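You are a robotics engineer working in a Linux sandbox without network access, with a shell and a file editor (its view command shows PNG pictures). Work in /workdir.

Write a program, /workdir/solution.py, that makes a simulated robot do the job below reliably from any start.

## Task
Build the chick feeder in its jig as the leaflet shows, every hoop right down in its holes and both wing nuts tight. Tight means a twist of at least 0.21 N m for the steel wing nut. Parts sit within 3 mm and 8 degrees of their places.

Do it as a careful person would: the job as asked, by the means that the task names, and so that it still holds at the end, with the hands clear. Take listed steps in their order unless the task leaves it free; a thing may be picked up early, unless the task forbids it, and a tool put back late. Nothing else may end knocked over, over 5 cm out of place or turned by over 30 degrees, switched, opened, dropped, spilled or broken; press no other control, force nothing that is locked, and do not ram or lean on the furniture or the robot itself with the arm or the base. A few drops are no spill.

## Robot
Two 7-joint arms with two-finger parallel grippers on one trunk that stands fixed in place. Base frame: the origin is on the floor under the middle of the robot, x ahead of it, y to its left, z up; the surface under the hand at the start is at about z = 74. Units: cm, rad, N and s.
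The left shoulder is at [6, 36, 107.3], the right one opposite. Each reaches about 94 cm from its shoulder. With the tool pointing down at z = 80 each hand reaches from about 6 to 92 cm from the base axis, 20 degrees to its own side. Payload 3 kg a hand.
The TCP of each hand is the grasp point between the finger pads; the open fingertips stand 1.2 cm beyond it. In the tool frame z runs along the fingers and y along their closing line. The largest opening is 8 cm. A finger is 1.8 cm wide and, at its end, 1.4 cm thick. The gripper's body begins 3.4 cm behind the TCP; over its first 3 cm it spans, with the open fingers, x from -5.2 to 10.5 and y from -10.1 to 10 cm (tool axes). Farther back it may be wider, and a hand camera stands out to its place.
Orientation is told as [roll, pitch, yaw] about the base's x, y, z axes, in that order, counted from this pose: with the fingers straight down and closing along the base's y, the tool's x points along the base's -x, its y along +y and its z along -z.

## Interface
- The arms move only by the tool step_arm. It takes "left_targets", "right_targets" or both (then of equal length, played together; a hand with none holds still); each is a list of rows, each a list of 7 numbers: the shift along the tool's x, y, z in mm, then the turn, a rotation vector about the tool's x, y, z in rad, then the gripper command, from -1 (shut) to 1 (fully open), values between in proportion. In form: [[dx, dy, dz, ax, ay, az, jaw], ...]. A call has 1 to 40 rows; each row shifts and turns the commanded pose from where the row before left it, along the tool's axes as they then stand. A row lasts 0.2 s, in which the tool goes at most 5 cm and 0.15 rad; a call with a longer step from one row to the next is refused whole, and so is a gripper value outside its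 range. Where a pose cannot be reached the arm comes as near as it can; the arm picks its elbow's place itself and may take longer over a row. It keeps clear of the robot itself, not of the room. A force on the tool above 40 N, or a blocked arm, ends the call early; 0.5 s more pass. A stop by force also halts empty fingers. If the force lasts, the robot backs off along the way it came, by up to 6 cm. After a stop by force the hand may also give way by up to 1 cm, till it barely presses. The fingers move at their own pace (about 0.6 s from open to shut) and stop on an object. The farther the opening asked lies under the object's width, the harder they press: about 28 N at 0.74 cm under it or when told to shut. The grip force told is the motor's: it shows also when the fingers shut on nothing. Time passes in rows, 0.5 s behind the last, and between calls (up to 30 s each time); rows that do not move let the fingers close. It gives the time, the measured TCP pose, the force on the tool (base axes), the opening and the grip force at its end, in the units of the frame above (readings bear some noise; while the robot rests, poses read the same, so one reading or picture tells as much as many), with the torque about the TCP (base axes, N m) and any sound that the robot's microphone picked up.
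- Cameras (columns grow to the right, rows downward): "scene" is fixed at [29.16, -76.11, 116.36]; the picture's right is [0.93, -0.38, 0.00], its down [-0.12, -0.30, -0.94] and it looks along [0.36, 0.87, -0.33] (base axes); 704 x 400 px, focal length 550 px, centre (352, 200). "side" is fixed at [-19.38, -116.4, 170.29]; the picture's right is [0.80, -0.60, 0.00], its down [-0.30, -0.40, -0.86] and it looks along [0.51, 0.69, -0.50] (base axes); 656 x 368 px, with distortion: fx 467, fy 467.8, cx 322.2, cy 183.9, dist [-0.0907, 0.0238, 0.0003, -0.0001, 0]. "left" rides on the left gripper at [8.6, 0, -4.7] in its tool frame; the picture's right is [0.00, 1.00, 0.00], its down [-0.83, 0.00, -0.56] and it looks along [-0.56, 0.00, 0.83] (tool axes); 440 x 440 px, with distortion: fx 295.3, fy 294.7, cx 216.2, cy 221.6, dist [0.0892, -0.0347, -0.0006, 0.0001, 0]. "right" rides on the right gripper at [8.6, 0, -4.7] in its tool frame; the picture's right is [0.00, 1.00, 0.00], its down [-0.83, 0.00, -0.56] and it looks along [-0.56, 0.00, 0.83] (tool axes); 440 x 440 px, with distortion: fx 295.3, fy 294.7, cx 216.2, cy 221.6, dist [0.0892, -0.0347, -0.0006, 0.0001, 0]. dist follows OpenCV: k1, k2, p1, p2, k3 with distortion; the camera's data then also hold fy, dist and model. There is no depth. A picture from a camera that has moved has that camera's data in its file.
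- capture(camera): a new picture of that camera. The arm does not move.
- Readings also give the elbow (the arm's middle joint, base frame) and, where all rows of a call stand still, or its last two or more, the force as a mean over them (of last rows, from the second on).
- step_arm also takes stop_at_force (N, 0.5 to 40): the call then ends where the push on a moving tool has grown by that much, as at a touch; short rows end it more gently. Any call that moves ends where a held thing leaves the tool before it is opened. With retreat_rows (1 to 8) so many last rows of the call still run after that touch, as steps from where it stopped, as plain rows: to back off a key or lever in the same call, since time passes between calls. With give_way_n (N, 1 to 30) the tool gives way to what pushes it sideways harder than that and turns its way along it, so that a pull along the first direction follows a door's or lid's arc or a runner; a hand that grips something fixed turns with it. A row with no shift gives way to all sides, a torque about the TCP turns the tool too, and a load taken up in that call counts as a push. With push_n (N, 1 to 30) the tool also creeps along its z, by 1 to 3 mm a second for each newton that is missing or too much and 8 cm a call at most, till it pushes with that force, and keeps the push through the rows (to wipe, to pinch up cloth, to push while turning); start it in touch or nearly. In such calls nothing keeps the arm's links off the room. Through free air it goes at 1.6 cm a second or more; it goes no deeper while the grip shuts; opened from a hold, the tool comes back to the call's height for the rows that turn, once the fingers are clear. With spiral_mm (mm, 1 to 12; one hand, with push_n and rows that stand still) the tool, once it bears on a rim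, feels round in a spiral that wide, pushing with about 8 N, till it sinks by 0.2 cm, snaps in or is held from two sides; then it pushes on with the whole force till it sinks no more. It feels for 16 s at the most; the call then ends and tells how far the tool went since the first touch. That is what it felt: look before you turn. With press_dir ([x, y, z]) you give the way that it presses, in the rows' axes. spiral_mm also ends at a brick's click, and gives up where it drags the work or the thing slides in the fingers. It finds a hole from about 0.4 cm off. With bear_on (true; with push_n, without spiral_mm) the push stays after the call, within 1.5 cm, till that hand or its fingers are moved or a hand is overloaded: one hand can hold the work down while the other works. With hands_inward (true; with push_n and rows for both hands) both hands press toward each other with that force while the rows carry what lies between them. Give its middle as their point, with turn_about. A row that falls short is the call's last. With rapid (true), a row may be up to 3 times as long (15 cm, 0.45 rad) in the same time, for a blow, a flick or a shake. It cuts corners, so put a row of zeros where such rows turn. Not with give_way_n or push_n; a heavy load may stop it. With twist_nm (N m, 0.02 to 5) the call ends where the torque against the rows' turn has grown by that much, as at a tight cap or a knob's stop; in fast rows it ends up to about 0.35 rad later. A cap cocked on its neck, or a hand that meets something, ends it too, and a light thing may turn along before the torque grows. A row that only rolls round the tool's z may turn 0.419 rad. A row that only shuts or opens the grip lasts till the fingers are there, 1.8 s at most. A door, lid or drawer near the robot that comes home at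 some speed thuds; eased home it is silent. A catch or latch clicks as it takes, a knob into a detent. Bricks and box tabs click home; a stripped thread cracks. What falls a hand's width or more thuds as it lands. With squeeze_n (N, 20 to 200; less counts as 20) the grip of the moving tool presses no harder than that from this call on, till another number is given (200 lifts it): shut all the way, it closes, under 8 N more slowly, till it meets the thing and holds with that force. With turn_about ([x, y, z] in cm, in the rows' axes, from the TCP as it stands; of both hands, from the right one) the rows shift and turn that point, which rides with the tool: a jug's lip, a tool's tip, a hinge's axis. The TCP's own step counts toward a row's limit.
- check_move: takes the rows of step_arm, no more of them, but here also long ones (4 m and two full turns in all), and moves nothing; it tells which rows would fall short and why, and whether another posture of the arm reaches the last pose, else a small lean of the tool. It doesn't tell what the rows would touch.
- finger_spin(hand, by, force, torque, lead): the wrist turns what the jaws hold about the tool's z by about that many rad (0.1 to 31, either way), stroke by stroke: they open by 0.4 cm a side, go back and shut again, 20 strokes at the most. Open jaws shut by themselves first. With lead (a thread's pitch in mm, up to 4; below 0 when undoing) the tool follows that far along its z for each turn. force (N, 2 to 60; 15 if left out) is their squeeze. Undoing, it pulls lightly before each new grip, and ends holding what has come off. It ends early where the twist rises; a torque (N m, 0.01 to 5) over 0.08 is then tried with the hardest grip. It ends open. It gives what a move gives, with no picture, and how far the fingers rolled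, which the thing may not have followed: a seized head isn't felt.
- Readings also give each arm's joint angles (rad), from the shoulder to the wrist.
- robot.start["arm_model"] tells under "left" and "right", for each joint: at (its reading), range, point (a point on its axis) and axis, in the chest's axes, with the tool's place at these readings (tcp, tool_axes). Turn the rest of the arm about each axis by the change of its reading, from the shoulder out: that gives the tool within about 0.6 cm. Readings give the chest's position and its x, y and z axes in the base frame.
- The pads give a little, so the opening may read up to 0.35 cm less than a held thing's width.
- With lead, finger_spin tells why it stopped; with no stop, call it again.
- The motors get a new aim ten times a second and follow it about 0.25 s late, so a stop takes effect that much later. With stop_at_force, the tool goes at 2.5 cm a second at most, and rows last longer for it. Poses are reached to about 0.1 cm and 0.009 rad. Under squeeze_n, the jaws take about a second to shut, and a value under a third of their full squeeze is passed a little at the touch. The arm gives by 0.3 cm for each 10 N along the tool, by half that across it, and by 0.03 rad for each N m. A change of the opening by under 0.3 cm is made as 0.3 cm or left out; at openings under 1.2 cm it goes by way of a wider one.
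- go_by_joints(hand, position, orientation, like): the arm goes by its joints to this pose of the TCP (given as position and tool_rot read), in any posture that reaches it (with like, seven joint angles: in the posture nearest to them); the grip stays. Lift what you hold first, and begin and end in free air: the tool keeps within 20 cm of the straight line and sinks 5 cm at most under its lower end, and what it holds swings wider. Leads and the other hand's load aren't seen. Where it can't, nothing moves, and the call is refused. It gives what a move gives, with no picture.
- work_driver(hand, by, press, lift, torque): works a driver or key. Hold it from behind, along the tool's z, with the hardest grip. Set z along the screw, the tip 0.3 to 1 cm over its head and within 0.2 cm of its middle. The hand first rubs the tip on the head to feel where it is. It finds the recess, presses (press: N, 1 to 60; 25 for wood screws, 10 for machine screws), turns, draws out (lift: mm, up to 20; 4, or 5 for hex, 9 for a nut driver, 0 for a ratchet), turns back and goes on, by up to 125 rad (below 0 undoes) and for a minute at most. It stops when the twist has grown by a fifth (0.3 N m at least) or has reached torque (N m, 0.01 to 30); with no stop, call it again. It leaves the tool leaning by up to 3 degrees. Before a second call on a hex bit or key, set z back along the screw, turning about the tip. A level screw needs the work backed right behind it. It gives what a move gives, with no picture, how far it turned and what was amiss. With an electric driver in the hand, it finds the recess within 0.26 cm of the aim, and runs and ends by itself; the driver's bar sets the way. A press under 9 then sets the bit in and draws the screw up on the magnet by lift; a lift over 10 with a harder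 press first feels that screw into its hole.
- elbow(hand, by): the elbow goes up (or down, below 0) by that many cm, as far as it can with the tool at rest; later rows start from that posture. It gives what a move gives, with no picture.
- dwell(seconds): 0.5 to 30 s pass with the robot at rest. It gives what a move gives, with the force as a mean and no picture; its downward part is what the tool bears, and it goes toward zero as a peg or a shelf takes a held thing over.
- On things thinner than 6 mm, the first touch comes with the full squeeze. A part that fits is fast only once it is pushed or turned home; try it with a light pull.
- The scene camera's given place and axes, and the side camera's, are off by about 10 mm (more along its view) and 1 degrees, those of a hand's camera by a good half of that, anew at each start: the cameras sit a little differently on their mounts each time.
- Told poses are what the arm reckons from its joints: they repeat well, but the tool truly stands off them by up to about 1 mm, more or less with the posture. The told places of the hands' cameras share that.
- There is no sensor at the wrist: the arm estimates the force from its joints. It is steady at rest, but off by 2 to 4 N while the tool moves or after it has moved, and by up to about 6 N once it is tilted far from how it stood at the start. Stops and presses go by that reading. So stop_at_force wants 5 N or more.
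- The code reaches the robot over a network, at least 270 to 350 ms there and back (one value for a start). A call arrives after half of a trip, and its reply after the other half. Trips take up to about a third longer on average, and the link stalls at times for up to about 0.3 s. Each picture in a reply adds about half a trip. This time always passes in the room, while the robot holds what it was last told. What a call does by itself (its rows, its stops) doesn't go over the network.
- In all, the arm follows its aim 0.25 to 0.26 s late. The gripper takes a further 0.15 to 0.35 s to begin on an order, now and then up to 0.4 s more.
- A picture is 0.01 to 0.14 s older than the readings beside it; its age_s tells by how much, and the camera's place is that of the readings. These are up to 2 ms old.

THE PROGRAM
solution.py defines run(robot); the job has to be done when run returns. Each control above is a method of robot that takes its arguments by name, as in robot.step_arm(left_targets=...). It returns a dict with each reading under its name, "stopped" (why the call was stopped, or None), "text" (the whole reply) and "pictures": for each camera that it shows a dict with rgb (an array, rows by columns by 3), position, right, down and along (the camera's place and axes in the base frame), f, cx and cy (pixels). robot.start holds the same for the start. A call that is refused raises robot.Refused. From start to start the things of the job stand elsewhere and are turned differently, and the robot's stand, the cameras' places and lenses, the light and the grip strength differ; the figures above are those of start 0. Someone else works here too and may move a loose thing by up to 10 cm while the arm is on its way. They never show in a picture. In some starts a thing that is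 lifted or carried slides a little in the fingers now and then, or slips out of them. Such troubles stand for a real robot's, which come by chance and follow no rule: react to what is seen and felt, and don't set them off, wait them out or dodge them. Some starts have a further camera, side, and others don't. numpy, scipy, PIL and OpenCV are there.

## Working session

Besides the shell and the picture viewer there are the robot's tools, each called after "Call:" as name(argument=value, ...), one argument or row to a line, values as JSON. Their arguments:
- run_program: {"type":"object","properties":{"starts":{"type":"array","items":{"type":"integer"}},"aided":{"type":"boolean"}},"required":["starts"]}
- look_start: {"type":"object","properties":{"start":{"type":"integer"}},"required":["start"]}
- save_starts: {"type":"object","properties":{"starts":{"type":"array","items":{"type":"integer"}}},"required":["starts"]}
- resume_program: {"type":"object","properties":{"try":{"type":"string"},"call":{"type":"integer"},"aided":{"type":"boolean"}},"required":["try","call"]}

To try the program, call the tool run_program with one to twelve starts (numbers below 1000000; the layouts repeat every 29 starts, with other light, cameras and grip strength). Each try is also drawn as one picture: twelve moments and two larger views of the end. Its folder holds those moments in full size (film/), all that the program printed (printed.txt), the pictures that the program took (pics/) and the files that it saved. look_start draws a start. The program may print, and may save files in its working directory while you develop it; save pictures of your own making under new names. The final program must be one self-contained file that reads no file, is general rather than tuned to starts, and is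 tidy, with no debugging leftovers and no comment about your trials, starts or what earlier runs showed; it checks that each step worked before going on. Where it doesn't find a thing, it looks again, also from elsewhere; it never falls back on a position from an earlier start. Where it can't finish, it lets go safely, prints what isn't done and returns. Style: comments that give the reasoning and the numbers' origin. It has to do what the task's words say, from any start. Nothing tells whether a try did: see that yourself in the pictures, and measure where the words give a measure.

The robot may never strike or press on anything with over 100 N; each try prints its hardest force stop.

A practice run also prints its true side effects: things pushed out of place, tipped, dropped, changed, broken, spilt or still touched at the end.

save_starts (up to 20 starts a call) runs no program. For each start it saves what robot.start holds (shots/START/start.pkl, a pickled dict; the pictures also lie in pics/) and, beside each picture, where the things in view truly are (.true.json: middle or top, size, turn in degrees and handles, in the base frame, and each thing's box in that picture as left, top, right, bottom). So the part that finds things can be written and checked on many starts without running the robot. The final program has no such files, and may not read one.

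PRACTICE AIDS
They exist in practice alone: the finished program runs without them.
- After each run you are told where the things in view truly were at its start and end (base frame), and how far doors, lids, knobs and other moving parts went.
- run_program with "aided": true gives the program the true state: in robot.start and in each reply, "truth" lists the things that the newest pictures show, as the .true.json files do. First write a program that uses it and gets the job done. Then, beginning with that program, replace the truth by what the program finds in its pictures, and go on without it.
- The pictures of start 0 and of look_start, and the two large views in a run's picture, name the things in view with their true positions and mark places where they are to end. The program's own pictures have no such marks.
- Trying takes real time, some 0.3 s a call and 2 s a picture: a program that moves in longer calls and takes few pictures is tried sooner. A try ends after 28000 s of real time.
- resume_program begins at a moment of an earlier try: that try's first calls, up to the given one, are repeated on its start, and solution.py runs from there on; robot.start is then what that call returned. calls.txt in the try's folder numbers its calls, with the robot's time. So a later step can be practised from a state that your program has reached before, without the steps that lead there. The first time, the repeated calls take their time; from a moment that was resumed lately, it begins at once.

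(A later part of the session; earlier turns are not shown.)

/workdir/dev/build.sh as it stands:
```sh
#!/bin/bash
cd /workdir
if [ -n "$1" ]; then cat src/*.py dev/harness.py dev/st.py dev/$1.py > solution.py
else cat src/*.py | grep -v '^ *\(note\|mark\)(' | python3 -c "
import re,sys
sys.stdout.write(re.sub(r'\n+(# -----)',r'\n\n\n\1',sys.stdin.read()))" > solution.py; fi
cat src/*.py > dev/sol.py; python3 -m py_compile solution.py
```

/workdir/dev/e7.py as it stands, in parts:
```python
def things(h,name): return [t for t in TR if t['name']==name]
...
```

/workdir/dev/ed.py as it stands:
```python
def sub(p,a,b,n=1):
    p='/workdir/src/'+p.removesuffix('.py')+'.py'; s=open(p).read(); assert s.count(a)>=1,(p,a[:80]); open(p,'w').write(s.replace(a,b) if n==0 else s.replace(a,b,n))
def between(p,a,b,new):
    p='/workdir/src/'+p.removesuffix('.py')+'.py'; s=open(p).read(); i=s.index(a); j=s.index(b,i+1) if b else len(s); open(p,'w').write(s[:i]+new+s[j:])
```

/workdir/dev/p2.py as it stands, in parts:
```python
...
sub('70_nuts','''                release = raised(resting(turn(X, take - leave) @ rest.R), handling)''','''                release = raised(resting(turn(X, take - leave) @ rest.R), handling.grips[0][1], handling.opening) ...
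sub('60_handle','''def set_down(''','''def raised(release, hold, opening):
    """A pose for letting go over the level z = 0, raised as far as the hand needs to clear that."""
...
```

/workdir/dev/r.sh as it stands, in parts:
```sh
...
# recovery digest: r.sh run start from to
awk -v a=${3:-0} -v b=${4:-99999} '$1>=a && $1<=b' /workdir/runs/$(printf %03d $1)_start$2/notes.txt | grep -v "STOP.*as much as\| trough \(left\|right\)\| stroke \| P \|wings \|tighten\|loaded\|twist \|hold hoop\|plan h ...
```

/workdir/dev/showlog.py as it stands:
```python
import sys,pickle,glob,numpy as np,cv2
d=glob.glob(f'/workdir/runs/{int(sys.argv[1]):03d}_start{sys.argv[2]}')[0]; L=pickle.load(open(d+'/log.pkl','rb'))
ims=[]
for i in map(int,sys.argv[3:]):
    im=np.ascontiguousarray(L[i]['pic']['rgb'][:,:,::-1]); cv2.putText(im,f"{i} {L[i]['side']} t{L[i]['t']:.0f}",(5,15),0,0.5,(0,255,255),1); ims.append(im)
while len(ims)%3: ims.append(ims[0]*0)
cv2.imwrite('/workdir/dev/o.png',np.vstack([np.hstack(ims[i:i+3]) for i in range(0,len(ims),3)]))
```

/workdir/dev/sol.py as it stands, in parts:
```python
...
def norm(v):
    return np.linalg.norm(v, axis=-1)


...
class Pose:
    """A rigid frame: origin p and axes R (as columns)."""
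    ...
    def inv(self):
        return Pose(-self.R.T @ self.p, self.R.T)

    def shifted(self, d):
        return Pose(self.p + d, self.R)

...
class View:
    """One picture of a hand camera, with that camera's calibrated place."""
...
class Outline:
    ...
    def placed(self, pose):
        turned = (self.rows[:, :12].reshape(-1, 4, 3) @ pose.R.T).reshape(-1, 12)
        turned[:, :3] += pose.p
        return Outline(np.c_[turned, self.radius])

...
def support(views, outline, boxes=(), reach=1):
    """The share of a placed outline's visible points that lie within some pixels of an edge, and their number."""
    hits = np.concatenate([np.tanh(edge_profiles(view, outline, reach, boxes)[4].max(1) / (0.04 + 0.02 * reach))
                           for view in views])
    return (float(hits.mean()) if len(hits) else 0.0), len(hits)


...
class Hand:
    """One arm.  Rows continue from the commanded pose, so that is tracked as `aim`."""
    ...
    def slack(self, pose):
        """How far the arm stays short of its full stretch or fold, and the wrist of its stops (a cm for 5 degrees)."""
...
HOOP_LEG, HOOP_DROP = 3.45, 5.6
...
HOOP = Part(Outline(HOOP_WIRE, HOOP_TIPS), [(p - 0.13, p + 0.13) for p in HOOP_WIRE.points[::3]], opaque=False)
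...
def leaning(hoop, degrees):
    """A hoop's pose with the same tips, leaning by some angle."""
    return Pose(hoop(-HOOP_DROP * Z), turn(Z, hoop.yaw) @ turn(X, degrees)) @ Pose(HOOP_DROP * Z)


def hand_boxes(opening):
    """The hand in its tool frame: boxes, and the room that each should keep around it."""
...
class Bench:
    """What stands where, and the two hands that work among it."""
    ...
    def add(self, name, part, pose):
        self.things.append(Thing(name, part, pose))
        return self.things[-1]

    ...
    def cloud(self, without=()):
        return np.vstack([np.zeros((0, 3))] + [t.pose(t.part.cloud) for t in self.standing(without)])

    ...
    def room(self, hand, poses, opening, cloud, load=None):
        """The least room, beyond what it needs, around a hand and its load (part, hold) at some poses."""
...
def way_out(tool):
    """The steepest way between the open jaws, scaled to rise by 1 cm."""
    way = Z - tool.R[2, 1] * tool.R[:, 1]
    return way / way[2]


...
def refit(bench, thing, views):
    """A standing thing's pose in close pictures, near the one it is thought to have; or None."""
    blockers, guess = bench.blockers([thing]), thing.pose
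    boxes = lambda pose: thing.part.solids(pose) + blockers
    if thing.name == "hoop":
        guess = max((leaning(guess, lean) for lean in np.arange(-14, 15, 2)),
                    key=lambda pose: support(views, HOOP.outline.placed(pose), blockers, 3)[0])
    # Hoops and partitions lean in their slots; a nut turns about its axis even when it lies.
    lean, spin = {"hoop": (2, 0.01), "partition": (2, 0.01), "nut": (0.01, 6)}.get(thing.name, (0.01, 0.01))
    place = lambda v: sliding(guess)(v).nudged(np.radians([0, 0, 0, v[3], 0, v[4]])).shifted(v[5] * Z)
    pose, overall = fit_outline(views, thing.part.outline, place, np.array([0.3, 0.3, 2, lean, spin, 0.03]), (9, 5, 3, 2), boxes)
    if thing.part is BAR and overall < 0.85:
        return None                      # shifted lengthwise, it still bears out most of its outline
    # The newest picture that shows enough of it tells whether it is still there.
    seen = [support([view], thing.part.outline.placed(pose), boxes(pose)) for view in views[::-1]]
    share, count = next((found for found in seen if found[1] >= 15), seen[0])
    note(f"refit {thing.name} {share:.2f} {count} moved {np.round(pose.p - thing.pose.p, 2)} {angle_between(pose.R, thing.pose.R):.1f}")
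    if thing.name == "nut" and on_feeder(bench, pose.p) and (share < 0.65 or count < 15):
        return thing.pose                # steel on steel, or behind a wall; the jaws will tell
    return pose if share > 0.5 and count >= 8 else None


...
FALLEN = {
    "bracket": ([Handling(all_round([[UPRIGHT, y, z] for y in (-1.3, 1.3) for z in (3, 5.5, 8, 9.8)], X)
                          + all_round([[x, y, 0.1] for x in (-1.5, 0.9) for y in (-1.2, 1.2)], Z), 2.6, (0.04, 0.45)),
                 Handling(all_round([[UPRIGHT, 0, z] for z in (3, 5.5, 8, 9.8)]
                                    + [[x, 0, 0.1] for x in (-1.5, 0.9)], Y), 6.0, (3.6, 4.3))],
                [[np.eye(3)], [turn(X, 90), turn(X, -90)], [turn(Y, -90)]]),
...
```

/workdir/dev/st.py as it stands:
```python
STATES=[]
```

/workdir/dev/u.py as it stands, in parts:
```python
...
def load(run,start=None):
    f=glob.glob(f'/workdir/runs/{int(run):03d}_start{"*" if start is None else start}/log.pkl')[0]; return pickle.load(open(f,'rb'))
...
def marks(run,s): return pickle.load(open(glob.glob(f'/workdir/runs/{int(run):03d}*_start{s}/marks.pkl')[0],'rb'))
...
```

View /workdir/dev/o.png

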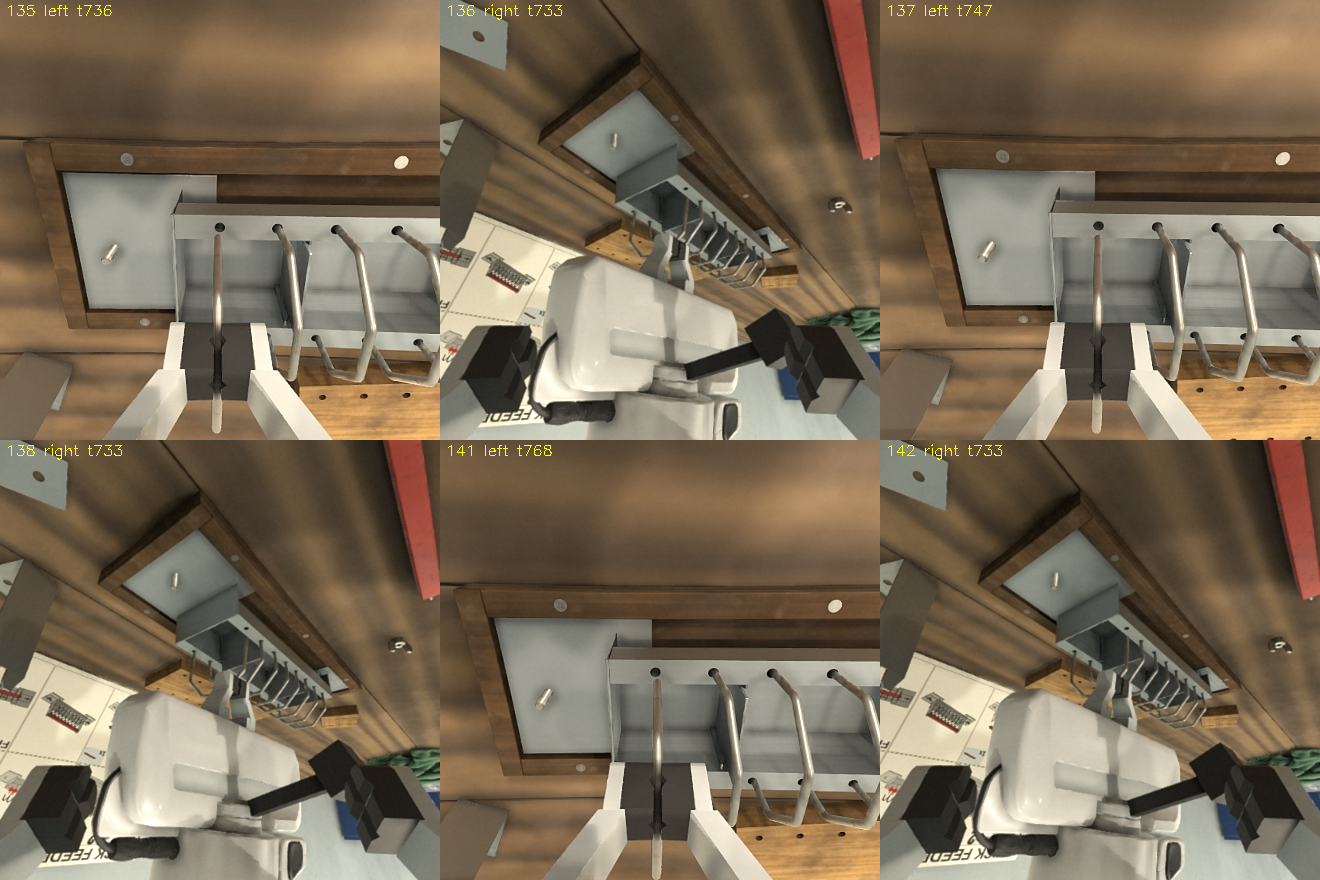

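```bash
cd /workdir && awk '$1>=725 && $1<=780 && $2=="l"' runs/050_start213/trace.txt | sed 's/  */ /g' | cut -c1-140 | head -34; cd dev; python3 - <<'EOF'
import pickle,numpy as np
from sol import *
np.set_printoptions(suppress=True,precision=2,linewidth=200)
L=pickle.load(open('../runs/050_start213/log.pkl','rb'))
for i in (133,135,137,139,141,143,145,147):
    e=L[i]; P=Pose(e['p'],e['R'])@Pose(*e['hold'][1:]); T=Pose(*e['trough'])
    mid=(HOOP.cloud.min(0)+HOOP.cloud.max(0))/2
    tr=[(t['centre'],t['yaw'],t['tilt']) for t in e['truth'] if 'hoop' in t['name'] and t['centre'][1]<-2]
    print(i,int(e['t']),'est',P(mid),P.R[:,2],'hold',e['hold'][1],'trough',T.p,tr)
print(HOOP.cloud.min(0),HOOP.cloud.max(0),HOOP_DROP)
EOF
```

```text
 725.0 l [73.4 1.81 79.92] [0.1 0. 6.1] o0.26 F[-0.4 2.3 0.5] M[-0.25 -0.05 0.17] grip<take<pick<build_in
 726.8 l [73.38 1.85 81.97] [0.1 0. 6.1] o0.26 F[-0.6 -0.1 0.9] M[-0.05 -0.08 0.06] move<pick<build_in<<lambda>
 730.4 l [57.79 -6.86 87.08] [ 0.2 0. -0.1] o0.26 F[0.3 1.6 1.5] M[-0.24 -0.02 0.07] travel<dev_travel<insert<build_in
 736.4 l [57.53 -6.86 85.7 ] [-0.7 10.2 0.1] o0.26 F[ 0.7 0.1 -0.4] M[0.03 0.15 0.08] feel_in<insert<build_in<<lambda>
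 739.2 l [57.5 -6.75 85.15] [0. 8.4 0.2] o0.26 F[2.3 0.4 1.2] M[-0.19 0.05 0.19] settle<feel_in<insert<build_in
 740.7 l [57.48 -6.82 85.29] [0. 8.5 0.2] o0.26 F[0.9 0.7 0.4] M[-0.21 -0.06 0.07] settle<feel_in<insert<build_in
 743.3 l [57.47 -6.84 84.38] [0. 8.3 0.2] o0.26 F[-0.6 0.3 0. ] M[-0.01 -0.09 0.18] press<feel_in<insert<build_in
 745.3 l [57.44 -6.91 84.1 ] [0. 8.2 0.3] o0.26 F[-1. 0.7 2.2] M[-0.07 -0.11 0.17] press<feel_in<insert<build_in
 747.0 l [57.42 -6.83 85.54] [0. 8.3 0.2] o0.26 F[-0.9 0.9 0.6] M[-0.12 -0.07 0.01] move<feel_in<insert<build_in
 750.0 l [57.32 -6.89 85.58] [0.1 9.6 0.1] o0.26 F[-3.6 0.9 10.1] M[-0.09 -0.16 0.03] settle<feel_in<insert<build_in
 751.4 l [57.3 -6.91 85.53] [0.2 9.7 0. ] o0.26 F[-4.4 0.3 10.6] M[-0.08 -0.21 0.01] settle<feel_in<insert<build_in
 752.8 l [57.41 -6.64 84.76] [ 0.1 10.4 0. ] o0.26 F[-0.3 0.4 0.9] M[-0.12 -0.18 0.05] settle<feel_in<insert<build_in
 755.1 l [57.35 -6.72 84.12] [ 0.1 10.1 0. ] o0.26 F[2.3 0.3 1.2] M[-0.07 -0.26 0.15] press<feel_in<insert<build_in
 756.7 l [57.33 -6.74 84.02] [ 0.2 10.5 0. ] o0.26 F[-1.1 1.3 2. ] M[-0.19 0.06 0.08] press<feel_in<insert<build_in
 758.4 l [57.31 -6.76 85.53] [ 0.1 10.4 0. ] o0.26 F[0.3 0.3 1. ] M[-0.16 0.15 0.01] move<feel_in<insert<build_in
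 761.2 l [57.18 -6.75 85.23] [0.2 9.5 0. ] o0.26 F[-0.1 0. 1.2] M[-0.1 -0.14 0.1 ] settle<feel_in<insert<build_in
 763.8 l [57.23 -6.77 84.38] [0.3 9.7 0. ] o0.26 F[-1.2 0.4 0. ] M[-0.06 -0.09 0.15] press<feel_in<insert<build_in
 766.2 l [57.2 -6.81 83.9 ] [0.2 9.4 0. ] o0.26 F[-0.4 0.3 1.8] M[-0.11 0.08 0.12] press<feel_in<insert<build_in
 767.8 l [57.21 -6.76 85.47] [0.5 9.8 0.1] o0.26 F[ 0.6 0.6 -0.5] M[-0.06 0.12 0.04] move<feel_in<insert<build_in
 770.9 l [57.25 -6.92 85.51] [ 0.4 12.2 -0.1] o0.26 F[-1.7 0.6 8. ] M[-0.11 -0.06 0.08] settle<feel_in<insert<build_in
 772.3 l [57.34 -6.81 85.01] [ 0.4 12.4 0. ] o0.26 F[2.3 0.1 0.5] M[-0.02 -0.08 0.15] settle<feel_in<insert<build_in
 773.7 l [57.29 -6.79 85.03] [ 0.4 12.3 0. ] o0.26 F[1.9 0.1 1.4] M[-0.03 -0.12 0.09] settle<feel_in<insert<build_in
 776.4 l [57.32 -6.8 84.25] [ 0.5 12.5 0. ] o0.26 F[0.8 0.3 0.2] M[-0.12 -0.07 0.02] press<feel_in<insert<build_in
 778.3 l [57.23 -6.85 83.98] [ 0.4 12.2 0. ] o0.26 F[-0.3 2.5 2.3] M[-0.21 -0.1 0.1 ] press<feel_in<insert<build_in
 779.9 l [57.26 -6.77 85.43] [ 0.4 12.6 -0.1] o0.26 F[0.2 0.2 0. ] M[-0.05 0.04 0.07] move<feel_in<insert<build_in
133 730 est [59.16 -6.86 84.62] [-0. -0.  1.] hold [-1.37  0.   -0.27] trough [59.07  3.01 79.28] [([59.1, -3.8, 80.9], -90.0, 3), ([60.0, -6.8, 84.6], -90.0, 0)]
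135 736 est [59.04 -6.85 83.09] [0. 0. 1.] hold [-1.48  0.01 -0.4 ] trough [59.07  2.99 79.29] [([59.1, -3.8, 80.9], -90.0, 3), ([59.3, -6.8, 82.9], -90.0, 10)]
137 747 est [59.01 -6.83 82.87] [0. 0. 1.] hold [-1.56 -0.   -0.29] trough [59.02  2.99 79.31] [([59.1, -3.8, 80.9], -90.0, 3), ([59.4, -6.8, 82.8], -90.0, 8)]
139 758 est [58.94 -6.77 82.94] [0. 0. 1.] hold [-1.59 -0.01 -0.44] trough [59.    3.01 79.32] [([59.0, -3.8, 80.9], -90.0, 4), ([59.2, -6.7, 82.8], -90.0, 7)]
141 767 est [58.86 -6.76 82.86] [ 0. -0.  1.] hold [-1.61 -0.01 -0.41] trough [58.94  2.99 79.33] [([59.0, -3.8, 80.9], -90.0, 4), ([59.2, -6.7, 82.8], -90.0, 6)]
143 779 est [58.91 -6.78 82.88] [ 0. -0.  1.] hold [-1.58 -0.02 -0.54] trough [58.97  3.   79.33] [([59.0, -3.8, 80.9], -90.0, 4), ([59.2, -6.7, 82.7], -90.0, 7)]
145 790 est [58.9  -6.84 82.84] [0. 0. 1.] hold [-1.64 -0.02 -0.54] trough [58.91  3.02 79.32] [([59.0, -3.8, 80.9], -90.0, 4), ([59.2, -6.8, 82.7], -89.0, 6)]
147 796 est [59.09 -6.73 82.81] [ 0. -0.  1.] hold [-1.83 -0.03 -0.67] trough [58.94  3.02 79.32] [([59.0, -3.8, 80.9], -90.0, 4), ([59.3, -6.6, 82.6], -89.0, 3)]
[-3.58 -0.13 -5.6 ] [3.58 0.13 0.13] 5.6
```

```bash
cd /workdir && grep "plan hoop\|refit hoop\|rack" runs/050_start213/notes.txt | sed 's/np.float64//g; s/array//g; s/  */ /g' | cut -c1-120 | head -44; sed -n '/^def identify/,/^def survey/p;/^def stock/,/^def /p;/^def leaning/,/^def /p' src/55_search.py | head -90
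```

```text
 402 #66 plan hoop ('left', (0.8), ([73.2, 24.4, 80.2]))
 410 #68 refit hoop 0.95 43 moved [ 0.02 -0.04 0. ] 1.7
 410 #68 refit hoop 0.91 33 moved [ 0.14 -0.06 0.01] 1.5
 417 #69 refit hoop 0.84 42 moved [ 0.02 0.01 -0.01] 0.1
 447 #75 plan hoop ('left', (1.8), ([73.5, 21.1, 80.2]))
 455 #77 refit hoop 0.96 43 moved [ 0.13 -0.07 0.01] 1.0
 455 #77 refit hoop 0.91 32 moved [ 0.12 -0.06 0.01] 1.2
 463 #78 refit hoop 0.95 55 moved [ 0.01 0.01 -0. ] 0.2
 492 #84 plan hoop ('left', (1.8), ([73.8, 17.9, 80.2]))
 500 #86 refit hoop 0.95 44 moved [ 0.03 -0.09 0.05] 1.1
 500 #86 refit hoop 0.88 33 moved [ 0.1 -0.06 0.02] 1.6
 506 #87 refit hoop 0.88 56 moved [0.05 0.03 0.04] 0.1
 535 #93 plan hoop ('left', (1.9), ([74.1, 14.7, 80.2]))
 543 #95 refit hoop 0.96 43 moved [ 0.29 -0.02 0.01] 0.9
 543 #95 refit hoop 0.91 31 moved [ 0.36 -0.03 0.01] 1.9
 551 #96 refit hoop 0.85 55 moved [0. 0.01 0. ] 0.1
 580 #102 plan hoop ('left', (1.9), ([74.3, 11.5, 80.2]))
 588 #104 refit hoop 0.95 43 moved [ 0.29 -0.04 -0.01] 0.7
 588 #104 refit hoop 0.92 30 moved [0.36 0.01 0.01] 1.7
 593 #105 refit hoop 0.83 55 moved [0.09 0.02 0.02] 1.4
 623 #111 plan hoop ('left', (1.9), ([74.6, 8.5, 80.2]))
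 631 #113 refit hoop 0.96 43 moved [0.39 0.03 0.02] 1.4
 631 #113 refit hoop 0.92 31 moved [0.45 0.01 0.01] 1.9
 636 #114 refit hoop 0.81 55 moved [-0.01 -0.01 0.02] 0.0
 666 #120 plan hoop ('left', (1.9), ([74.9, 5.1, 80.2]))
 674 #122 refit hoop 0.94 43 moved [ 0.3 -0.02 -0. ] 1.4
 674 #122 refit hoop 0.94 31 moved [0.66 0.12 0.01] 2.3
 681 #123 refit hoop 0.80 55 moved [0.16 0.01 0.03] 1.8
 710 #129 plan hoop ('left', (1.9), ([74.9, 2.1, 80.2]))
 718 #131 refit hoop 0.87 43 moved [-0.19 0.02 0.01] 2.4
 723 #132 refit hoop 0.80 55 moved [-0. -0.01 0.01] 0.3
1080 #214 plan hoop None
1140 #227 plan hoop None
1222 #243 plan hoop None
1284 #256 plan hoop None
1363 #272 plan hoop None
1424 #285 plan hoop None
1497 #301 plan hoop None
1557 #314 plan bracket ('right', (2.3), ([ 61.1, -25.3, 74. ]))
1565 #316 refit bracket 0.96 241 moved [-0.06 -0.02 0.06] 0.5
1574 #317 refit bracket 0.96 213 moved [-0.01 -0. 0.01] 0.2
1583 #317 DROP bracket [ 5.7 1.4 10.7]
1583 #317 P the bracket was let fall: looking again
1583 #317 MISHAP the bracket was let fall
def identify(bench, views, kind, area=WORK_AREA):
    """Adds a thing of some kind to the bench, with all that stands in it.  False if the pictures show none."""
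    pose = recognise(bench, views, kind, area)
    if pose:
        thing = bench.add(kind, PARTS[kind], pose)
        if kind in STOCK:
            take_stock(bench, views, thing)
    return bool(pose)


def take_stock(bench, views, holder):
    """Adds the hoops that stand in a rack, or the partitions in a block."""
    kind, places = STOCK[holder.name]
    part = PARTS[kind]
    for place in places:
        blockers = bench.blockers()
        for lean in (0, 12, -12) if kind == "hoop" else [0]:
            pose, share = fit_outline(views, part.outline, sliding(leaning(holder.pose @ place, lean)), np.array([0.1, 0.1, 0.5]),
                                      (4, 2), lambda pose: part.solids(pose) + blockers)
            if share > (0.45 if kind == "hoop" and not lean else 0.62):   # the block's own edges lend an empty slot up to 0.55
                bench.add(kind, part, leaning(pose, 0)).holder = holder
                break


def overview(bench, hand, spots, distance=38):
    """Pictures of the bench around some spots (x, y, pitch), from high above all that stands on it."""
    views = []
    for x, y, pitch in spots:
        hand.jaw = 8.0
        bench.travel(hand, hand.within_reach(viewpoint(np.array([x, y, bench.height]), distance, 0, pitch)))
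        views.append(hand.look())
    return views


def nearest_hand(bench, place):
    return max(bench.hands, key=lambda hand: min(hand.slack(Pose(place + 8 * Z, down())), 8) - norm(hand.aim.p - place) / 8)


def close_looks(bench, hand, thing, target, count=2, nearest=15.0):
    """Pictures of a spot on a thing, from as near as there is room and from sides well apart."""
    cloud, blockers, options = bench.cloud(), bench.blockers([thing]), []
    for distance, yaw, pitch in itertools.product(nearest + np.array([0, 4, 8, 13]), range(-120, 121, 30), (-10, 5, 20, 35)):
        pose = viewpoint(target, distance, yaw, pitch)
        eye = pose(CAMERA_AT)
        if hand.slack(pose) > 1.5 and pose.p[2] > target[2] + 3:
            options.append((distance + abs(yaw) / 30 + abs(pitch - 5) / 10, pose, (eye - target) / distance))
    spot = target + [[0, 0, 0.5], [1.2, 0, 0], [-1.2, 0, 0], [0, 1.2, 0], [0, -1.2, 0]]
    spot = spot[[all(box_gaps(pose.inv()([point]), low[None], high[None])[0] > 0.4 for pose, low, high in blockers)
                 for point in spot]]
    views, taken = [], []
    for _, pose, way in sorted(options, key=lambda option: option[0]):
        if (all(way @ other < np.cos(np.radians(32)) for other in taken) and not hidden(spot, pose(CAMERA_AT), blockers).any()
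                and bench.room(hand, [pose], 8, cloud) > 0.8):
            hand.jaw = 8.0
            bench.travel(hand, pose)
            views.append(hand.look())
            taken.append(way)
            if len(views) == count:
                break
    return views or overview(bench, hand, [(*target[:2], 22)], 30)


def match_shape(views, pieces, material, rests, centre, reach, known, step=0.06):
    """Slides the silhouette of some convex pieces over close pictures, for each of some poses that they may rest in.

    Returns (share, pose), the best first; the share of the silhouette that shows the material runs from -1 to 1.
    """
    middle = np.vstack(pieces).mean(0)
    size = 1.5 * norm(np.vstack(pieces) - middle).max()
    level = Pose(at_height(centre, np.mean([rest(middle)[2] for rest in rests])))
    grid, n = patch(level, reach + size, reach + size, step), int(size / step)
    maps = [view.sample(np.where(covered(view, known, 1), -0.1, view.material(material)).astype(np.float32), grid)
            for view in views]
    found = []
    for rest in rests:
        pose, total, area = rest.shifted(at_height(centre - rest(middle), 0)), 0, 0
        for view, seen in zip(views, maps):
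            mask = np.zeros((2 * n + 1, 2 * n + 1), np.uint8)
            for piece in pieces:
                way = pose(piece) - view.cam.p
                cast = view.cam.p + way * ((level.p[2] - view.cam.p[2]) / way[:, 2:]) - level.p
                cv2.fillConvexPoly(mask, cv2.convexHull(np.int32(16 * (cast[:, 1::-1] / step + n))), 1, shift=4)
            total, area = total + cv2.matchTemplate(seen, mask.astype(np.float32), cv2.TM_CCORR), area + int(mask.sum())
        i, j = np.unravel_index(total.argmax(), total.shape)
        found.append((total[i, j], total[i, j] / area, pose.shifted(grid[i + n, j + n] - level.p)))
    return [match[1:] for match in sorted(found, key=lambda match: -match[0])]


def surveys(bench):
```

```bash
cd /workdir/dev && cat > t30.py <<'EOF'
import pickle,glob,numpy as np,re
from sol import *
np.set_printoptions(suppress=True,precision=2,linewidth=200)
rows=[]
for d in sorted(glob.glob('../runs/04[124]_*')+glob.glob('../runs/050_*')):
    M=pickle.load(open(d+'/marks.pkl','rb')); L=pickle.load(open(d+'/log.pkl','rb'))
    S=M[1]; tr={}
    for e in L[:24]:
        for t in e['truth'] or []:
            if 'hoop' in t['name']: tr[round(t['centre'][1]/1.5)]=t['centre']
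    T=np.array(list(tr.values())); errs=[]
    for t in S['things']:
        if t[0]=='hoop':
            P=Pose(*t[2]); k=norm(T[:,:2]-P.p[:2]).argmin(); errs.append((T[k]-P.p)@P.R[:,0]*np.sign(P.R[0,0]))
    rows.append((np.abs(errs).max(),d[8:],np.array(errs)))
rows.sort(key=lambda r:-r[0])
for r in rows[:8]: print(r[1],r[2])
print(np.array([r[0] for r in rows]))
EOF
python3 t30.py; sed -n '/^def recognise/,/^def identify/p' ../src/55_search.py | head -60; grep -n "def sliding" -A6 ../src/*.py | cut -d- -f3- ; grep -n "def leaning" -A8 ../src/*.py | cut -d- -f3-; grep -n "^RACK\b\|^STOCK\|^LOOKS" -A4 ../src/*.py | cut -d/ -f3 | cut -c1-170
```

```text
041_start165 [-0.07 -0.02  0.09  0.22  0.31  0.4   0.6   0.82]
050_start213 [0.76 0.41 0.41 0.42 0.22 0.15 0.2  0.09]
041_start166 [-0.16 -0.22 -0.15 -0.18 -0.15 -0.2  -0.1  -0.29]
042_start173 [ 0.11  0.09  0.02  0.04 -0.01  0.18  0.22  0.1 ]
042_start178 [0.07 0.13 0.08 0.16 0.13 0.16 0.21 0.14]
041_start169 [0.15 0.21 0.12 0.18 0.2  0.2  0.2  0.15]
042_start176 [-0.02  0.06  0.02  0.06  0.04  0.12  0.19  0.1 ]
044_start202 [ 0.13  0.03 -0.01 -0.    0.04  0.18  0.19  0.  ]
[0.82 0.76 0.29 0.22 0.21 0.21 0.19 0.19 0.19 0.18 0.18 0.17 0.17 0.17 0.17 0.16 0.16 0.16 0.15 0.13 0.13 0.12 0.12 0.12 0.11 0.11 0.1  0.1  0.1  0.1  0.1  0.09 0.09 0.09 0.08 0.08 0.08 0.08 0.08
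 0.07 0.07 0.07 0.05 0.05]
def recognise(bench, views, kind, area=WORK_AREA):
    """The pose of the thing of some kind that shows best beside the known ones, or None."""
    guesses = candidates(views, kind, bench.standing(), bench.height, area, 8 if kind == "nut" else 3)
    if kind == "nut":
        # Too small for more than its place from afar.  Grey patches at the bench's far edge are out of reach anyway.
        return next((pose for score, pose in guesses
                     if score > 0.35 and min(norm((pose.p - shoulder)[:2]) for shoulder in SHOULDER.values()) < 90), None)
    if kind == "leaflet":
        guesses = [(score, pose @ Pose([0, 0, 0], turn(X, -LEAFLET_LEAN))) for score, pose in guesses]
    elif kind == "bar":
        guesses = [(score, pose.shifted(BAR_HALF * Z)) for score, pose in guesses]
    elif kind == "block":                # nearly square, so its colours leave a quarter turn open
        guesses += [(score, pose.turned(Z, 90, pose.p)) for score, pose in guesses]
    elif kind == "bracket":              # its upright may mirror the wood, so the colours leave open at which end it is
        guesses += [(score, pose.turned(Z, 180, pose(-1.22 * X))) for score, pose in guesses]
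    merit, pose = best_fit(views, PARTS[kind].outline, guesses, PARTS[kind].solids, bench.blockers())
    return pose if merit >= -0.1 else None


def identify(bench, views, kind, area=WORK_AREA):
../src/25_edges.py:141:def sliding(pose):
    """For fit_outline: a thing that stands on a level and may lie shifted and turned."""
    return lambda v: flat(pose.p + [v[0], v[1], 0], v[2]) @ Pose([0, 0, 0], pose.R)

../src/35_parts.py:118:def leaning(hoop, degrees):
    """A hoop's pose with the same tips, leaning by some angle."""
    return Pose(hoop(-HOOP_DROP * Z), turn(Z, hoop.yaw) @ turn(X, degrees)) @ Pose(HOOP_DROP * Z)


def hand_boxes(opening):
    """The hand in its tool frame: boxes, and the room that each should keep around it."""
    half = opening / 2
    boxes = [([-0.9, half, -0.6], [0.9, half + 1.4, FINGERTIP], 0.12),
35_parts.py:52:RACK = solid(([-13, -4.75, 0], [13, 4.75, 1.8]))
35_parts.py-53-RACK_PLACES = [flat([(i - 3.5) * 3.2, 0, 6.2], 90) for i in range(8)]
35_parts.py-54-
35_parts.py-55-# Bracket: origin under its hole, x away from the upright.
35_parts.py-56-UPRIGHT, SLOT_BOTTOM, BRACKET_HEIGHT = -4.17, 10.9, 12.4
--
35_parts.py:115:STOCK = {"block": ("partition", BLOCK_PLACES), "rack": ("hoop", RACK_PLACES)}
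35_parts.py-116-
35_parts.py-117-
35_parts.py-118-def leaning(hoop, degrees):
35_parts.py-119-    """A hoop's pose with the same tips, leaning by some angle."""
--
55_search.py:23:LOOKS = {
55_search.py-24-    "leaflet": ("paper", up_the_leaflet(np.linspace(-20.3, 20.3, 15), (0.8, 3)),
55_search.py-25-                np.vstack([up_the_leaflet(np.linspace(-20, 20, 15), [-0.8]),
55_search.py-26-                           up_the_leaflet((-22.5, -21.8, 21.8, 22.5), (0, 0.8, 3))]), np.arange(-130, -49, 2)),
55_search.py-27-    "rack": ("pine", sheet(12.6, 4.2, 1.8, 1.4), fence(13.8, 5.6, 1.8), np.arange(0, 180, 3)),
```

```bash
cd /workdir/dev && python3 - <<'EOF'
from ed import *
sub('60_handle','''        guess = max((leaning(guess, lean) for lean in np.arange(-14, 15, 2)),
                    key=lambda pose: support(views, HOOP.outline.placed(pose), blockers, 3)[0])
''','''        # The rack's heading, seen from afar, leaves its outer hoops open by up to 1 cm lengthwise.
        guesses = [leaning(guess @ Pose(slide * X), lean) for slide in (0, 0.4, -0.4, 0.8, -0.8) for lean in range(-14, 15, 2)]
        guess = max(guesses, key=lambda pose: support(views, HOOP.outline.placed(pose), blockers, 3)[0])
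''')
EOF
cp sol.py sol_old.py; cd ..; dev/build.sh e20; cd dev; cat > t31.py <<'EOF'
import pickle,glob,numpy as np,sys,importlib,time
np.set_printoptions(suppress=True,precision=2,linewidth=200)
def load(name):
    m=importlib.import_module(name); m.note=lambda t:None; return m
def bench_of(m,S):
    B=m.Bench.__new__(m.Bench); B.things=[]; B.height=S['height']; B.hands=[]
    pq=lambda P: None if P is None else m.Pose(*P)
    for n,p,P,_,seat,_t in S['things']: t=B.add(n,getattr(m,p),pq(P)); t.seat=pq(seat)
    for t,row in zip(B.things,S['things']): t.holder=None if row[3] is None else B.things[row[3]]
    B.trough=next(t for t in B.things if t.name=='trough'); return B
def view_of(m,e):
    at=e['at'] or (e['p'],e['R'],e['open']); lo,hi,_=m.hand_boxes(at[2])
    return m.View(e['pic'],e['mount'],e['open'],e['hues'],[(m.Pose(at[0],at[1]),a,b) for a,b in zip(lo,hi)])
if __name__=='__main__':
    m=load(sys.argv[1]); out={0:[],0.8:[],-0.8:[]}; t0=time.time()
    for d in sorted(glob.glob('../runs/041_*')[:6]+glob.glob('../runs/050_start21[13]')+glob.glob('../runs/041_start165')):
        M=pickle.load(open(d+'/marks.pkl','rb')); L=pickle.load(open(d+'/log.pkl','rb'))
        for S in M[2:]:
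            if S['label']!='step': continue
            es=[e for e in L if e['t']>S['t']][:2]
            if len(es)<2 or any(e['tag']!='take' for e in es) or abs(es[1]['open']-1.4)>0.25: continue
            B=bench_of(m,S); hoops=[t for t in B.things if t.name=='hoop' and t.holder]
            if not hoops: continue
            t=max(hoops,key=lambda t:t.pose.p[1]); tr=[x for x in es[1]['truth'] if 'hoop' in x['name'] and m.norm(x['centre'][:2]-t.pose.p[:2])<1.6]
            if not tr: continue
            V=[view_of(m,e) for e in es]; P=t.pose
            true=m.Pose(P.p+P.R[:,0]*((tr[0]['centre']-P.p)@P.R[:,0]),P.R)
            for k in out:
                t.pose=true@m.Pose(k*m.X) if k else P
                r=m.refit(B,t,V); out[k].append(np.nan if r is None else (r.p-true.p)@P.R[:,0])
    for k,v in out.items(): v=np.array(v); print(sys.argv[1],k,len(v),'nan',np.isnan(v).sum(),'rms %.2f'%np.sqrt(np.nanmean(v**2)),np.sort(np.abs(v[~np.isnan(v)]))[-8:],int(time.time()-t0))
EOF
python3 t31.py sol_old & python3 t31.py sol; wait
```

```text
sol_old 0 72 nan 0 rms 0.14 [0.13 0.16 0.17 0.17 0.17 0.17 0.17 0.95] 22
sol_old 0.8 72 nan 0 rms 0.46 [0.61 0.61 0.67 0.67 0.67 0.68 0.69 0.95] 22
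sol_old -0.8 72 nan 0 rms 0.29 [0.43 0.45 0.45 0.47 0.48 0.48 0.87 0.87] 22
sol 0 72 nan 0 rms 0.08 [0.13 0.13 0.16 0.16 0.16 0.17 0.21 0.21] 68
sol 0.8 72 nan 0 rms 0.07 [0.11 0.12 0.13 0.13 0.15 0.15 0.16 0.18] 68
sol -0.8 72 nan 0 rms 0.07 [0.11 0.12 0.13 0.13 0.15 0.15 0.16 0.17] 68
```

```bash
cd /workdir/dev && cat > t32.py <<'EOF'
import pickle,glob,numpy as np,sys,time,types
from t31 import load,bench_of
m=load('sol'); from sol import *
class FR:
    start=pickle.load(open('../shots/0/start.pkl','rb'))
def full(S):
    B=bench_of(m,S); B.robot=FR; B.left,B.right=B.hands=Hand(FR,'left'),Hand(FR,'right')
    for h,d in zip(B.hands,S['hands']): h.trough=Pose(*d['trough'])
    return B
def cases():
    for s in (207,211):
        M=pickle.load(open(f'../runs/050_start{s}/marks.pkl','rb')); seen=[]
        for S in M:
            B=full(S)
            for t in B.things:
                if t.name=='bracket' and t.pose and t.seat is None and t.pose.R[2,2]<0.9 and S['label']=='step' and all(norm(t.middle-p)>1 for p in seen):
                    seen.append(t.middle); yield s,B,t
if __name__=='__main__':
  for s,B,t in cases():
    print(s,t.middle,t.pose.R[2],t.pose.R[:,2],[(u.name,np.round(u.pose.p[:2])) for u in B.things if u.name in('trough','rack','leaflet')])
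    cloud=B.cloud()
    for hd in FALLEN['bracket'][0]:
        for h in B.hands:
            r=[]
            for c,hold in hd.grips:
                tool=t.pose@hold.inv()
                if tool.R[2,2]>-0.42 or abs(tool.R[2,1])>0.72: continue
                r.append((min(h.slack(tool),h.slack(tool.shifted(7*Z))),B.room(h,[tool.shifted(k*way_out(tool)) for k in (0,2,5)],hd.opening,cloud),B.room(h,[tool],hd.opening,t.pose(t.part.cloud))))
            r=np.array(r).reshape(-1,3); ok=r[:,0]>0.7
            print('  ',hd.opening,h.side,len(r),'reach',ok.sum(),'best room',np.sort(r[ok,1])[-3:],'self',np.sort(r[ok,2])[-2:])
EOF
python3 t32.py; grep "fallen\|FAILED" ../runs/050_start207/notes.txt ../runs/050_start211/notes.txt | cut -d: -f2 | sed 's/array//g' | cut -c1-150 | head -12
```

```text
1042 #179 fallen bracket 0.58 (([56.5,  2.4, 76.7]), ([ 0.38, -0.92,  0.09])) []
1042 #179 FAILED no hand can get at the fallen bracket
1118 #189 fallen bracket 0.83 (([ 49.3, -17.9,  75.9]), ([-0.01,  1.  ,  0.  ])) [([46.6, -17.9, 76.0], -139.0, 90)]
1198 #199 fallen bracket 0.94 (([ 42.6, -31.4,  75. ]), ([ 1., -0., -0.])) [([42.4, -33.3, 77.0], -151.0, 90)]
1291 #209 fallen bracket 0.90 (([ 45. , -41.7,  75.9]), ([-0.  , -1.  , -0.01])) [([43.2, -39.8, 76.0], 89.0, 90)]
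1362 #219 fallen bracket 0.89 (([ 50. , -42. ,  75.9]), ([-0., -1., -0.])) [([48.2, -40.1, 76.0], 90.0, 90)]
1434 #229 fallen bracket 0.88 (([ 58. , -42. ,  75.9]), ([ 0., -1., -0.])) [([56.1, -40.1, 76.0], 90.0, 90)]
1520 #239 fallen bracket 0.92 (([ 58. , -35. ,  78.3]), ([ 0., -0.,  1.])) [([58.0, -33.1, 80.2], 90.0, 0)]
1589 #249 fallen bracket 0.86 (([42. , -2.5, 75.9]), ([-0.01,  1.  ,  0.  ])) [([39.4, -1.9, 76.0], -151.0, 90)]
1675 #259 fallen bracket 0.92 (([ 50.2, -35. ,  78.3]), ([-0.01, -0.  ,  1.  ])) [([50.5, -33.0, 80.2], 159.0, 0)]
1740 #269 fallen bracket 0.92 (([69.6,  0.6, 75. ]), ([1., 0., 0.])) [([69.1, 2.2, 77.0], -39.0, 90)]
1821 #279 fallen bracket 0.97 (([ 58., -35.,  75.]), ([1., 0., 0.])) [([58.0, -33.3, 77.0], -86.0, 90)]Traceback (most recent call last):
  File "/workdir/dev/t32.py", line 14, in cases
    B=full(S)
  File "/workdir/dev/t32.py", line 7, in full
    B=bench_of(m,S); B.robot=FR; B.left,B.right=B.hands=Hand(FR,'left'),Hand(FR,'right')
  File "/workdir/dev/t31.py", line 10, in bench_of
    B.trough=next(t for t in B.things if t.name=='trough'); return B
             ~~~~^^^^^^^^^^^^^^^^^^^^^^^^^^^^^^^^^^^^^^^^^
StopIteration

The above exception was the direct cause of the following exception:

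Traceback (most recent call last):
  File "/workdir/dev/t32.py", line 19, in <module>
    for s,B,t in cases():
                 ~~~~~^^
RuntimeError: generator raised StopIteration
```

```bash
cd /workdir/dev && sed -i "s/        for S in M:/        for S in M[1:]:/" t32.py && python3 t32.py; grep -h "fallen\|seek" ../runs/050_start211/notes.txt | sed 's/array//g' | cut -c1-150 | head -12; awk '$1>=900 && $1<=1043' ../runs/050_start207/notes.txt | grep "seek\|DROP" | cut -c1-150
```

```text
207 [56.46  2.4  76.73] [ 0.38 -0.92  0.09] [-0.04  1.    0.09] [('trough', array([59.,  3.])), ('leaflet', array([83.,  1.])), ('rack', array([72., 21.]))]
   2.6 left 296 reach 157 best room [-1.43 -1.36 -1.36] self [2.5 2.5]
   2.6 right 296 reach 144 best room [-1.43 -1.36 -1.36] self [2.5 2.5]
   6.0 left 0 reach 0 best room [] self []
   6.0 right 0 reach 0 best room [] self []
211 [75.27 12.5  78.47] [-0.9   0.01 -0.43] [ 0.75 -0.5  -0.43] [('trough', array([64., -2.])), ('leaflet', array([90., -4.])), ('rack', array([78., 18.]))]
   2.6 left 104 reach 66 best room [-2.63 -2.62 -2.62] self [-0.52  0.81]
   2.6 right 104 reach 36 best room [-2.63 -2.62 -2.62] self [-0.52  0.81]
   6.0 left 156 reach 84 best room [1.69 1.69 2.13] self [2.66 2.66]
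   6.0 right 156 reach 0 best room [] self []
211 [59.03 -1.81 78.43] [-0.54 -0.66 -0.53] [-0.6   0.6  -0.53] [('trough', array([64., -2.])), ('leaflet', array([90., -4.])), ('rack', array([78., 18.]))]
   2.6 left 288 reach 163 best room [-2.35 -2.32 -2.19] self [2.5 2.5]
   2.6 right 288 reach 250 best room [-2.32 -2.19 -2.19] self [2.5 2.5]
   6.0 left 144 reach 82 best room [-1.16 -0.9  -0.9 ] self [2.15 2.15]
   6.0 right 144 reach 88 best room [-1.16 -0.9  -0.9 ] self [2.18 2.18]
 782 #142 seek [(0.9, 75, 13, 78), (0.9, 75, 13, 78), (0.89, 75, 13, 78), (0.89, 75, 13, 78)]
 810 #145 seek [(0.61, 61, -7, 76), (0.61, 61, -7, 77), (0.61, 61, -7, 77), (0.58, 62, -6, 77)]
 835 #148 seek [(0.9, 75, 13, 78), (0.9, 75, 13, 78), (0.9, 75, 13, 78), (0.9, 75, 12, 78)]
 835 #148 fallen bracket 0.90 (([75.3, 12.5, 78.5]), ([-0.9 ,  0.01, -0.43])) [([75.9, 12.0, 76.0], 146.0, 116)]
 835 #148 FAILED no hand can get at the fallen bracket
 882 #155 seek [(0.66, 65, -7, 88), (0.66, 65, -7, 88), (0.66, 65, -7, 88), (0.66, 65, -7, 88)]
 904 #158 seek [(0.63, 65, -7, 88), (0.63, 65, -7, 88), (0.63, 65, -7, 88), (0.63, 65, -7, 88)]
 926 #161 seek [(0.6, 70, -8, 81), (0.59, 67, 0, 77), (0.56, 70, -8, 81), (0.56, 70, -8, 81)]
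 946 #164 seek [(0.7, 59, -2, 78), (0.66, 59, -2, 78), (0.66, 59, -2, 78), (0.65, 59, -2, 79)]
 968 #167 seek [(0.47, 72, -5, 82), (0.44, 72, -4, 82), (0.44, 72, -4, 82), (0.44, 72, -4, 82)]
 968 #167 fallen bracket 0.70 (([59. , -1.8, 78.4]), ([-0.54, -0.66, -0.53])) [([59.5, -0.1, 76.5], 21.0, 122)]
 968 #167 FAILED no hand can get at the fallen bracket
 936 #163 DROP bracket [ 5.4 -1.2  8.6]
 952 #167 seek [(0.61, 56, 7, 77), (0.61, 56, 6, 77), (0.59, 56, 7, 76), (0.59, 56, 7, 77)]
 977 #170 seek [(0.58, 56, 2, 77), (0.58, 56, 8, 78), (0.58, 56, 2, 77), (0.58, 56, 2, 77)]
1000 #173 seek [(0.45, 71, 3, 74), (0.43, 71, 3, 75), (0.42, 71, 4, 75), (0.41, 70, 3, 75)]
1021 #176 seek [(0.47, 63, 0, 81), (0.46, 68, -3, 76), (0.44, 63, 0, 81), (0.44, 63, 0, 81)]
1042 #179 seek [(0.54, 63, 5, 77), (0.53, 63, 5, 77), (0.5, 63, 5, 78), (0.5, 62, 2, 78)]
```

```bash
cd /workdir && sed -n '/^def surveys/,$p' src/55_search.py; sed -n '/^def seek/,/^def comb/p' src/57_lost.py; grep -n "^def " src/57_lost.py; python3 dev/showlog.py 50 207 164 165 166 167 171 172
```

```text
def surveys(bench):
    """Pictures of the whole bench; and if more are asked for, these and nearer ones."""
    views = []
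    for distance, spots in ((38, ((48, 8, 22), (48, 33, 22), (74, 30, 26), (74, 6, 28), (76, 4, 4))),
                            (30, ((42, 2, 22), (42, 24, 22), (50, 46, 22), (66, 46, 22), (62, 26, 34),
                                  (80, 36, 22), (80, 18, 22), (78, 2, 26)))):
        for hand in bench.hands:
            views += overview(bench, hand, [(x, y * hand.sign, pitch) for x, y, pitch in spots], distance)
        yield views


def survey(bench, missing):
    """Looks over the whole bench for things of some kinds.  Returns those that it does not find."""
    for views in surveys(bench):
        # Large things first: what they hide is then left out of the search for the small ones.
        missing = [kind for kind in missing if not identify(bench, views, kind)]
        if not missing:
            break
    return missing


def look_around(bench, place, reach):
    """Four pictures of the bench near a place, and the area (xs, ys) within a reach of it."""
    area = [np.clip([middle - reach, middle + reach], *limits) for middle, limits in zip(place, ((26, 96), (-66, 60)))]
    x, y = np.clip(place[:2], (40, -50), (76, 50))
    spots = (x, y - 8, 26), (x, y + 8, 26), (x + 3, y + 8, 4), (x + 3, y - 8, 4)
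    return overview(bench, bench.left if y > 0 else bench.right, spots, 36), area
def seek(bench, thing, views, near, reach, likely):
    """Pairs (merit, pose), the best first, for a thing that lies anyhow within some cm of a place, or in a likely pose."""
    wiped = [without_known(bench, thing, view) for view in views]
    guesses = [pose for pose in likely if norm((pose(thing.part.centre) - near)[:2]) < reach]
    if thing.name in SPINES and len(views) > 1:
        spines, chosen = np.array(SPINES[thing.name], float), []
        segments = edges_in_space(views, norm(spines[:, 1] - spines[:, 0]).max())
        heights = segments[..., 2] - bench.height
        segments = segments[(heights.min(1) > -0.4) & (heights.max(1) < 22) & (norm((segments.mean(1) - near)[:, :2]) < reach)]
        ways = segments[:, 1] - segments[:, 0]
        points = np.linspace(segments[:, 0], segments[:, 1], 16, axis=1)
        merit = edge_score(wiped, points, unit(ways)[:, None]) * norm(ways) ** 0.5
        for segment in segments[np.argsort(-merit)]:
            if len(chosen) < 60 and all(norm(segment[::k] - other).max() > 0.5 for other in chosen for k in (1, -1)):
                chosen.append(segment)
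        axes, places = map(np.vstack, zip(*(along_edges(np.reshape(chosen, (-1, 2, 3)), spine) for spine in spines)))
        above = (axes[:, 2] @ thing.part.cloud[::7].T).min(1) + places[:, 2] > bench.height - 0.6
        guesses += best_placed(wiped, thing.part.outline, axes[above], places[above], 16, 0.4)
    fits = []
    for _ in range(3):                   # the best one may have caught on the wrong edges, so it is shaken twice
        fits = sorted(fits + [fit_freely(bench, thing, views, wiped, guess) for guess in guesses], key=lambda fit: -fit[0])
        guesses = [pose.shifted(k * way) for _, pose in fits[:1] for way in pose.R.T for k in (-0.8, 0.8)]
    note(f"seek {[(round(fit[0], 2), *np.round(fit[1](thing.part.centre)).astype(int).tolist()) for fit in fits[:4]]}")
    return fits


# Axes all round, a sixteenth of a turn apart, for a part that is the same after half a turn about its z.
TUMBLED = [turn(Z, yaw) @ turn(X, tilt) @ turn(Z, spin) for tilt in np.linspace(0, 180, 9) for spin in np.arange(0, 180, 22.5)
           for yaw in np.linspace(0, 360, max(round(16 * np.sin(np.radians(tilt))), 1), endpoint=False)]


def comb(bench, thing, views, middle, reach, step=0.15):
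4:def without_known(bench, thing, view):
17:def straight_edges(view):
27:def edges_in_space(views, longest):
44:def edge_score(views, points, along, faces=None):
58:def best_placed(views, outline, axes, places, count, apart):
73:def along_edges(segments, spine):
92:def fit_freely(bench, thing, views, wiped, guess):
104:def seek(bench, thing, views, near, reach, likely):
135:def comb(bench, thing, views, middle, reach, step=0.15):
```

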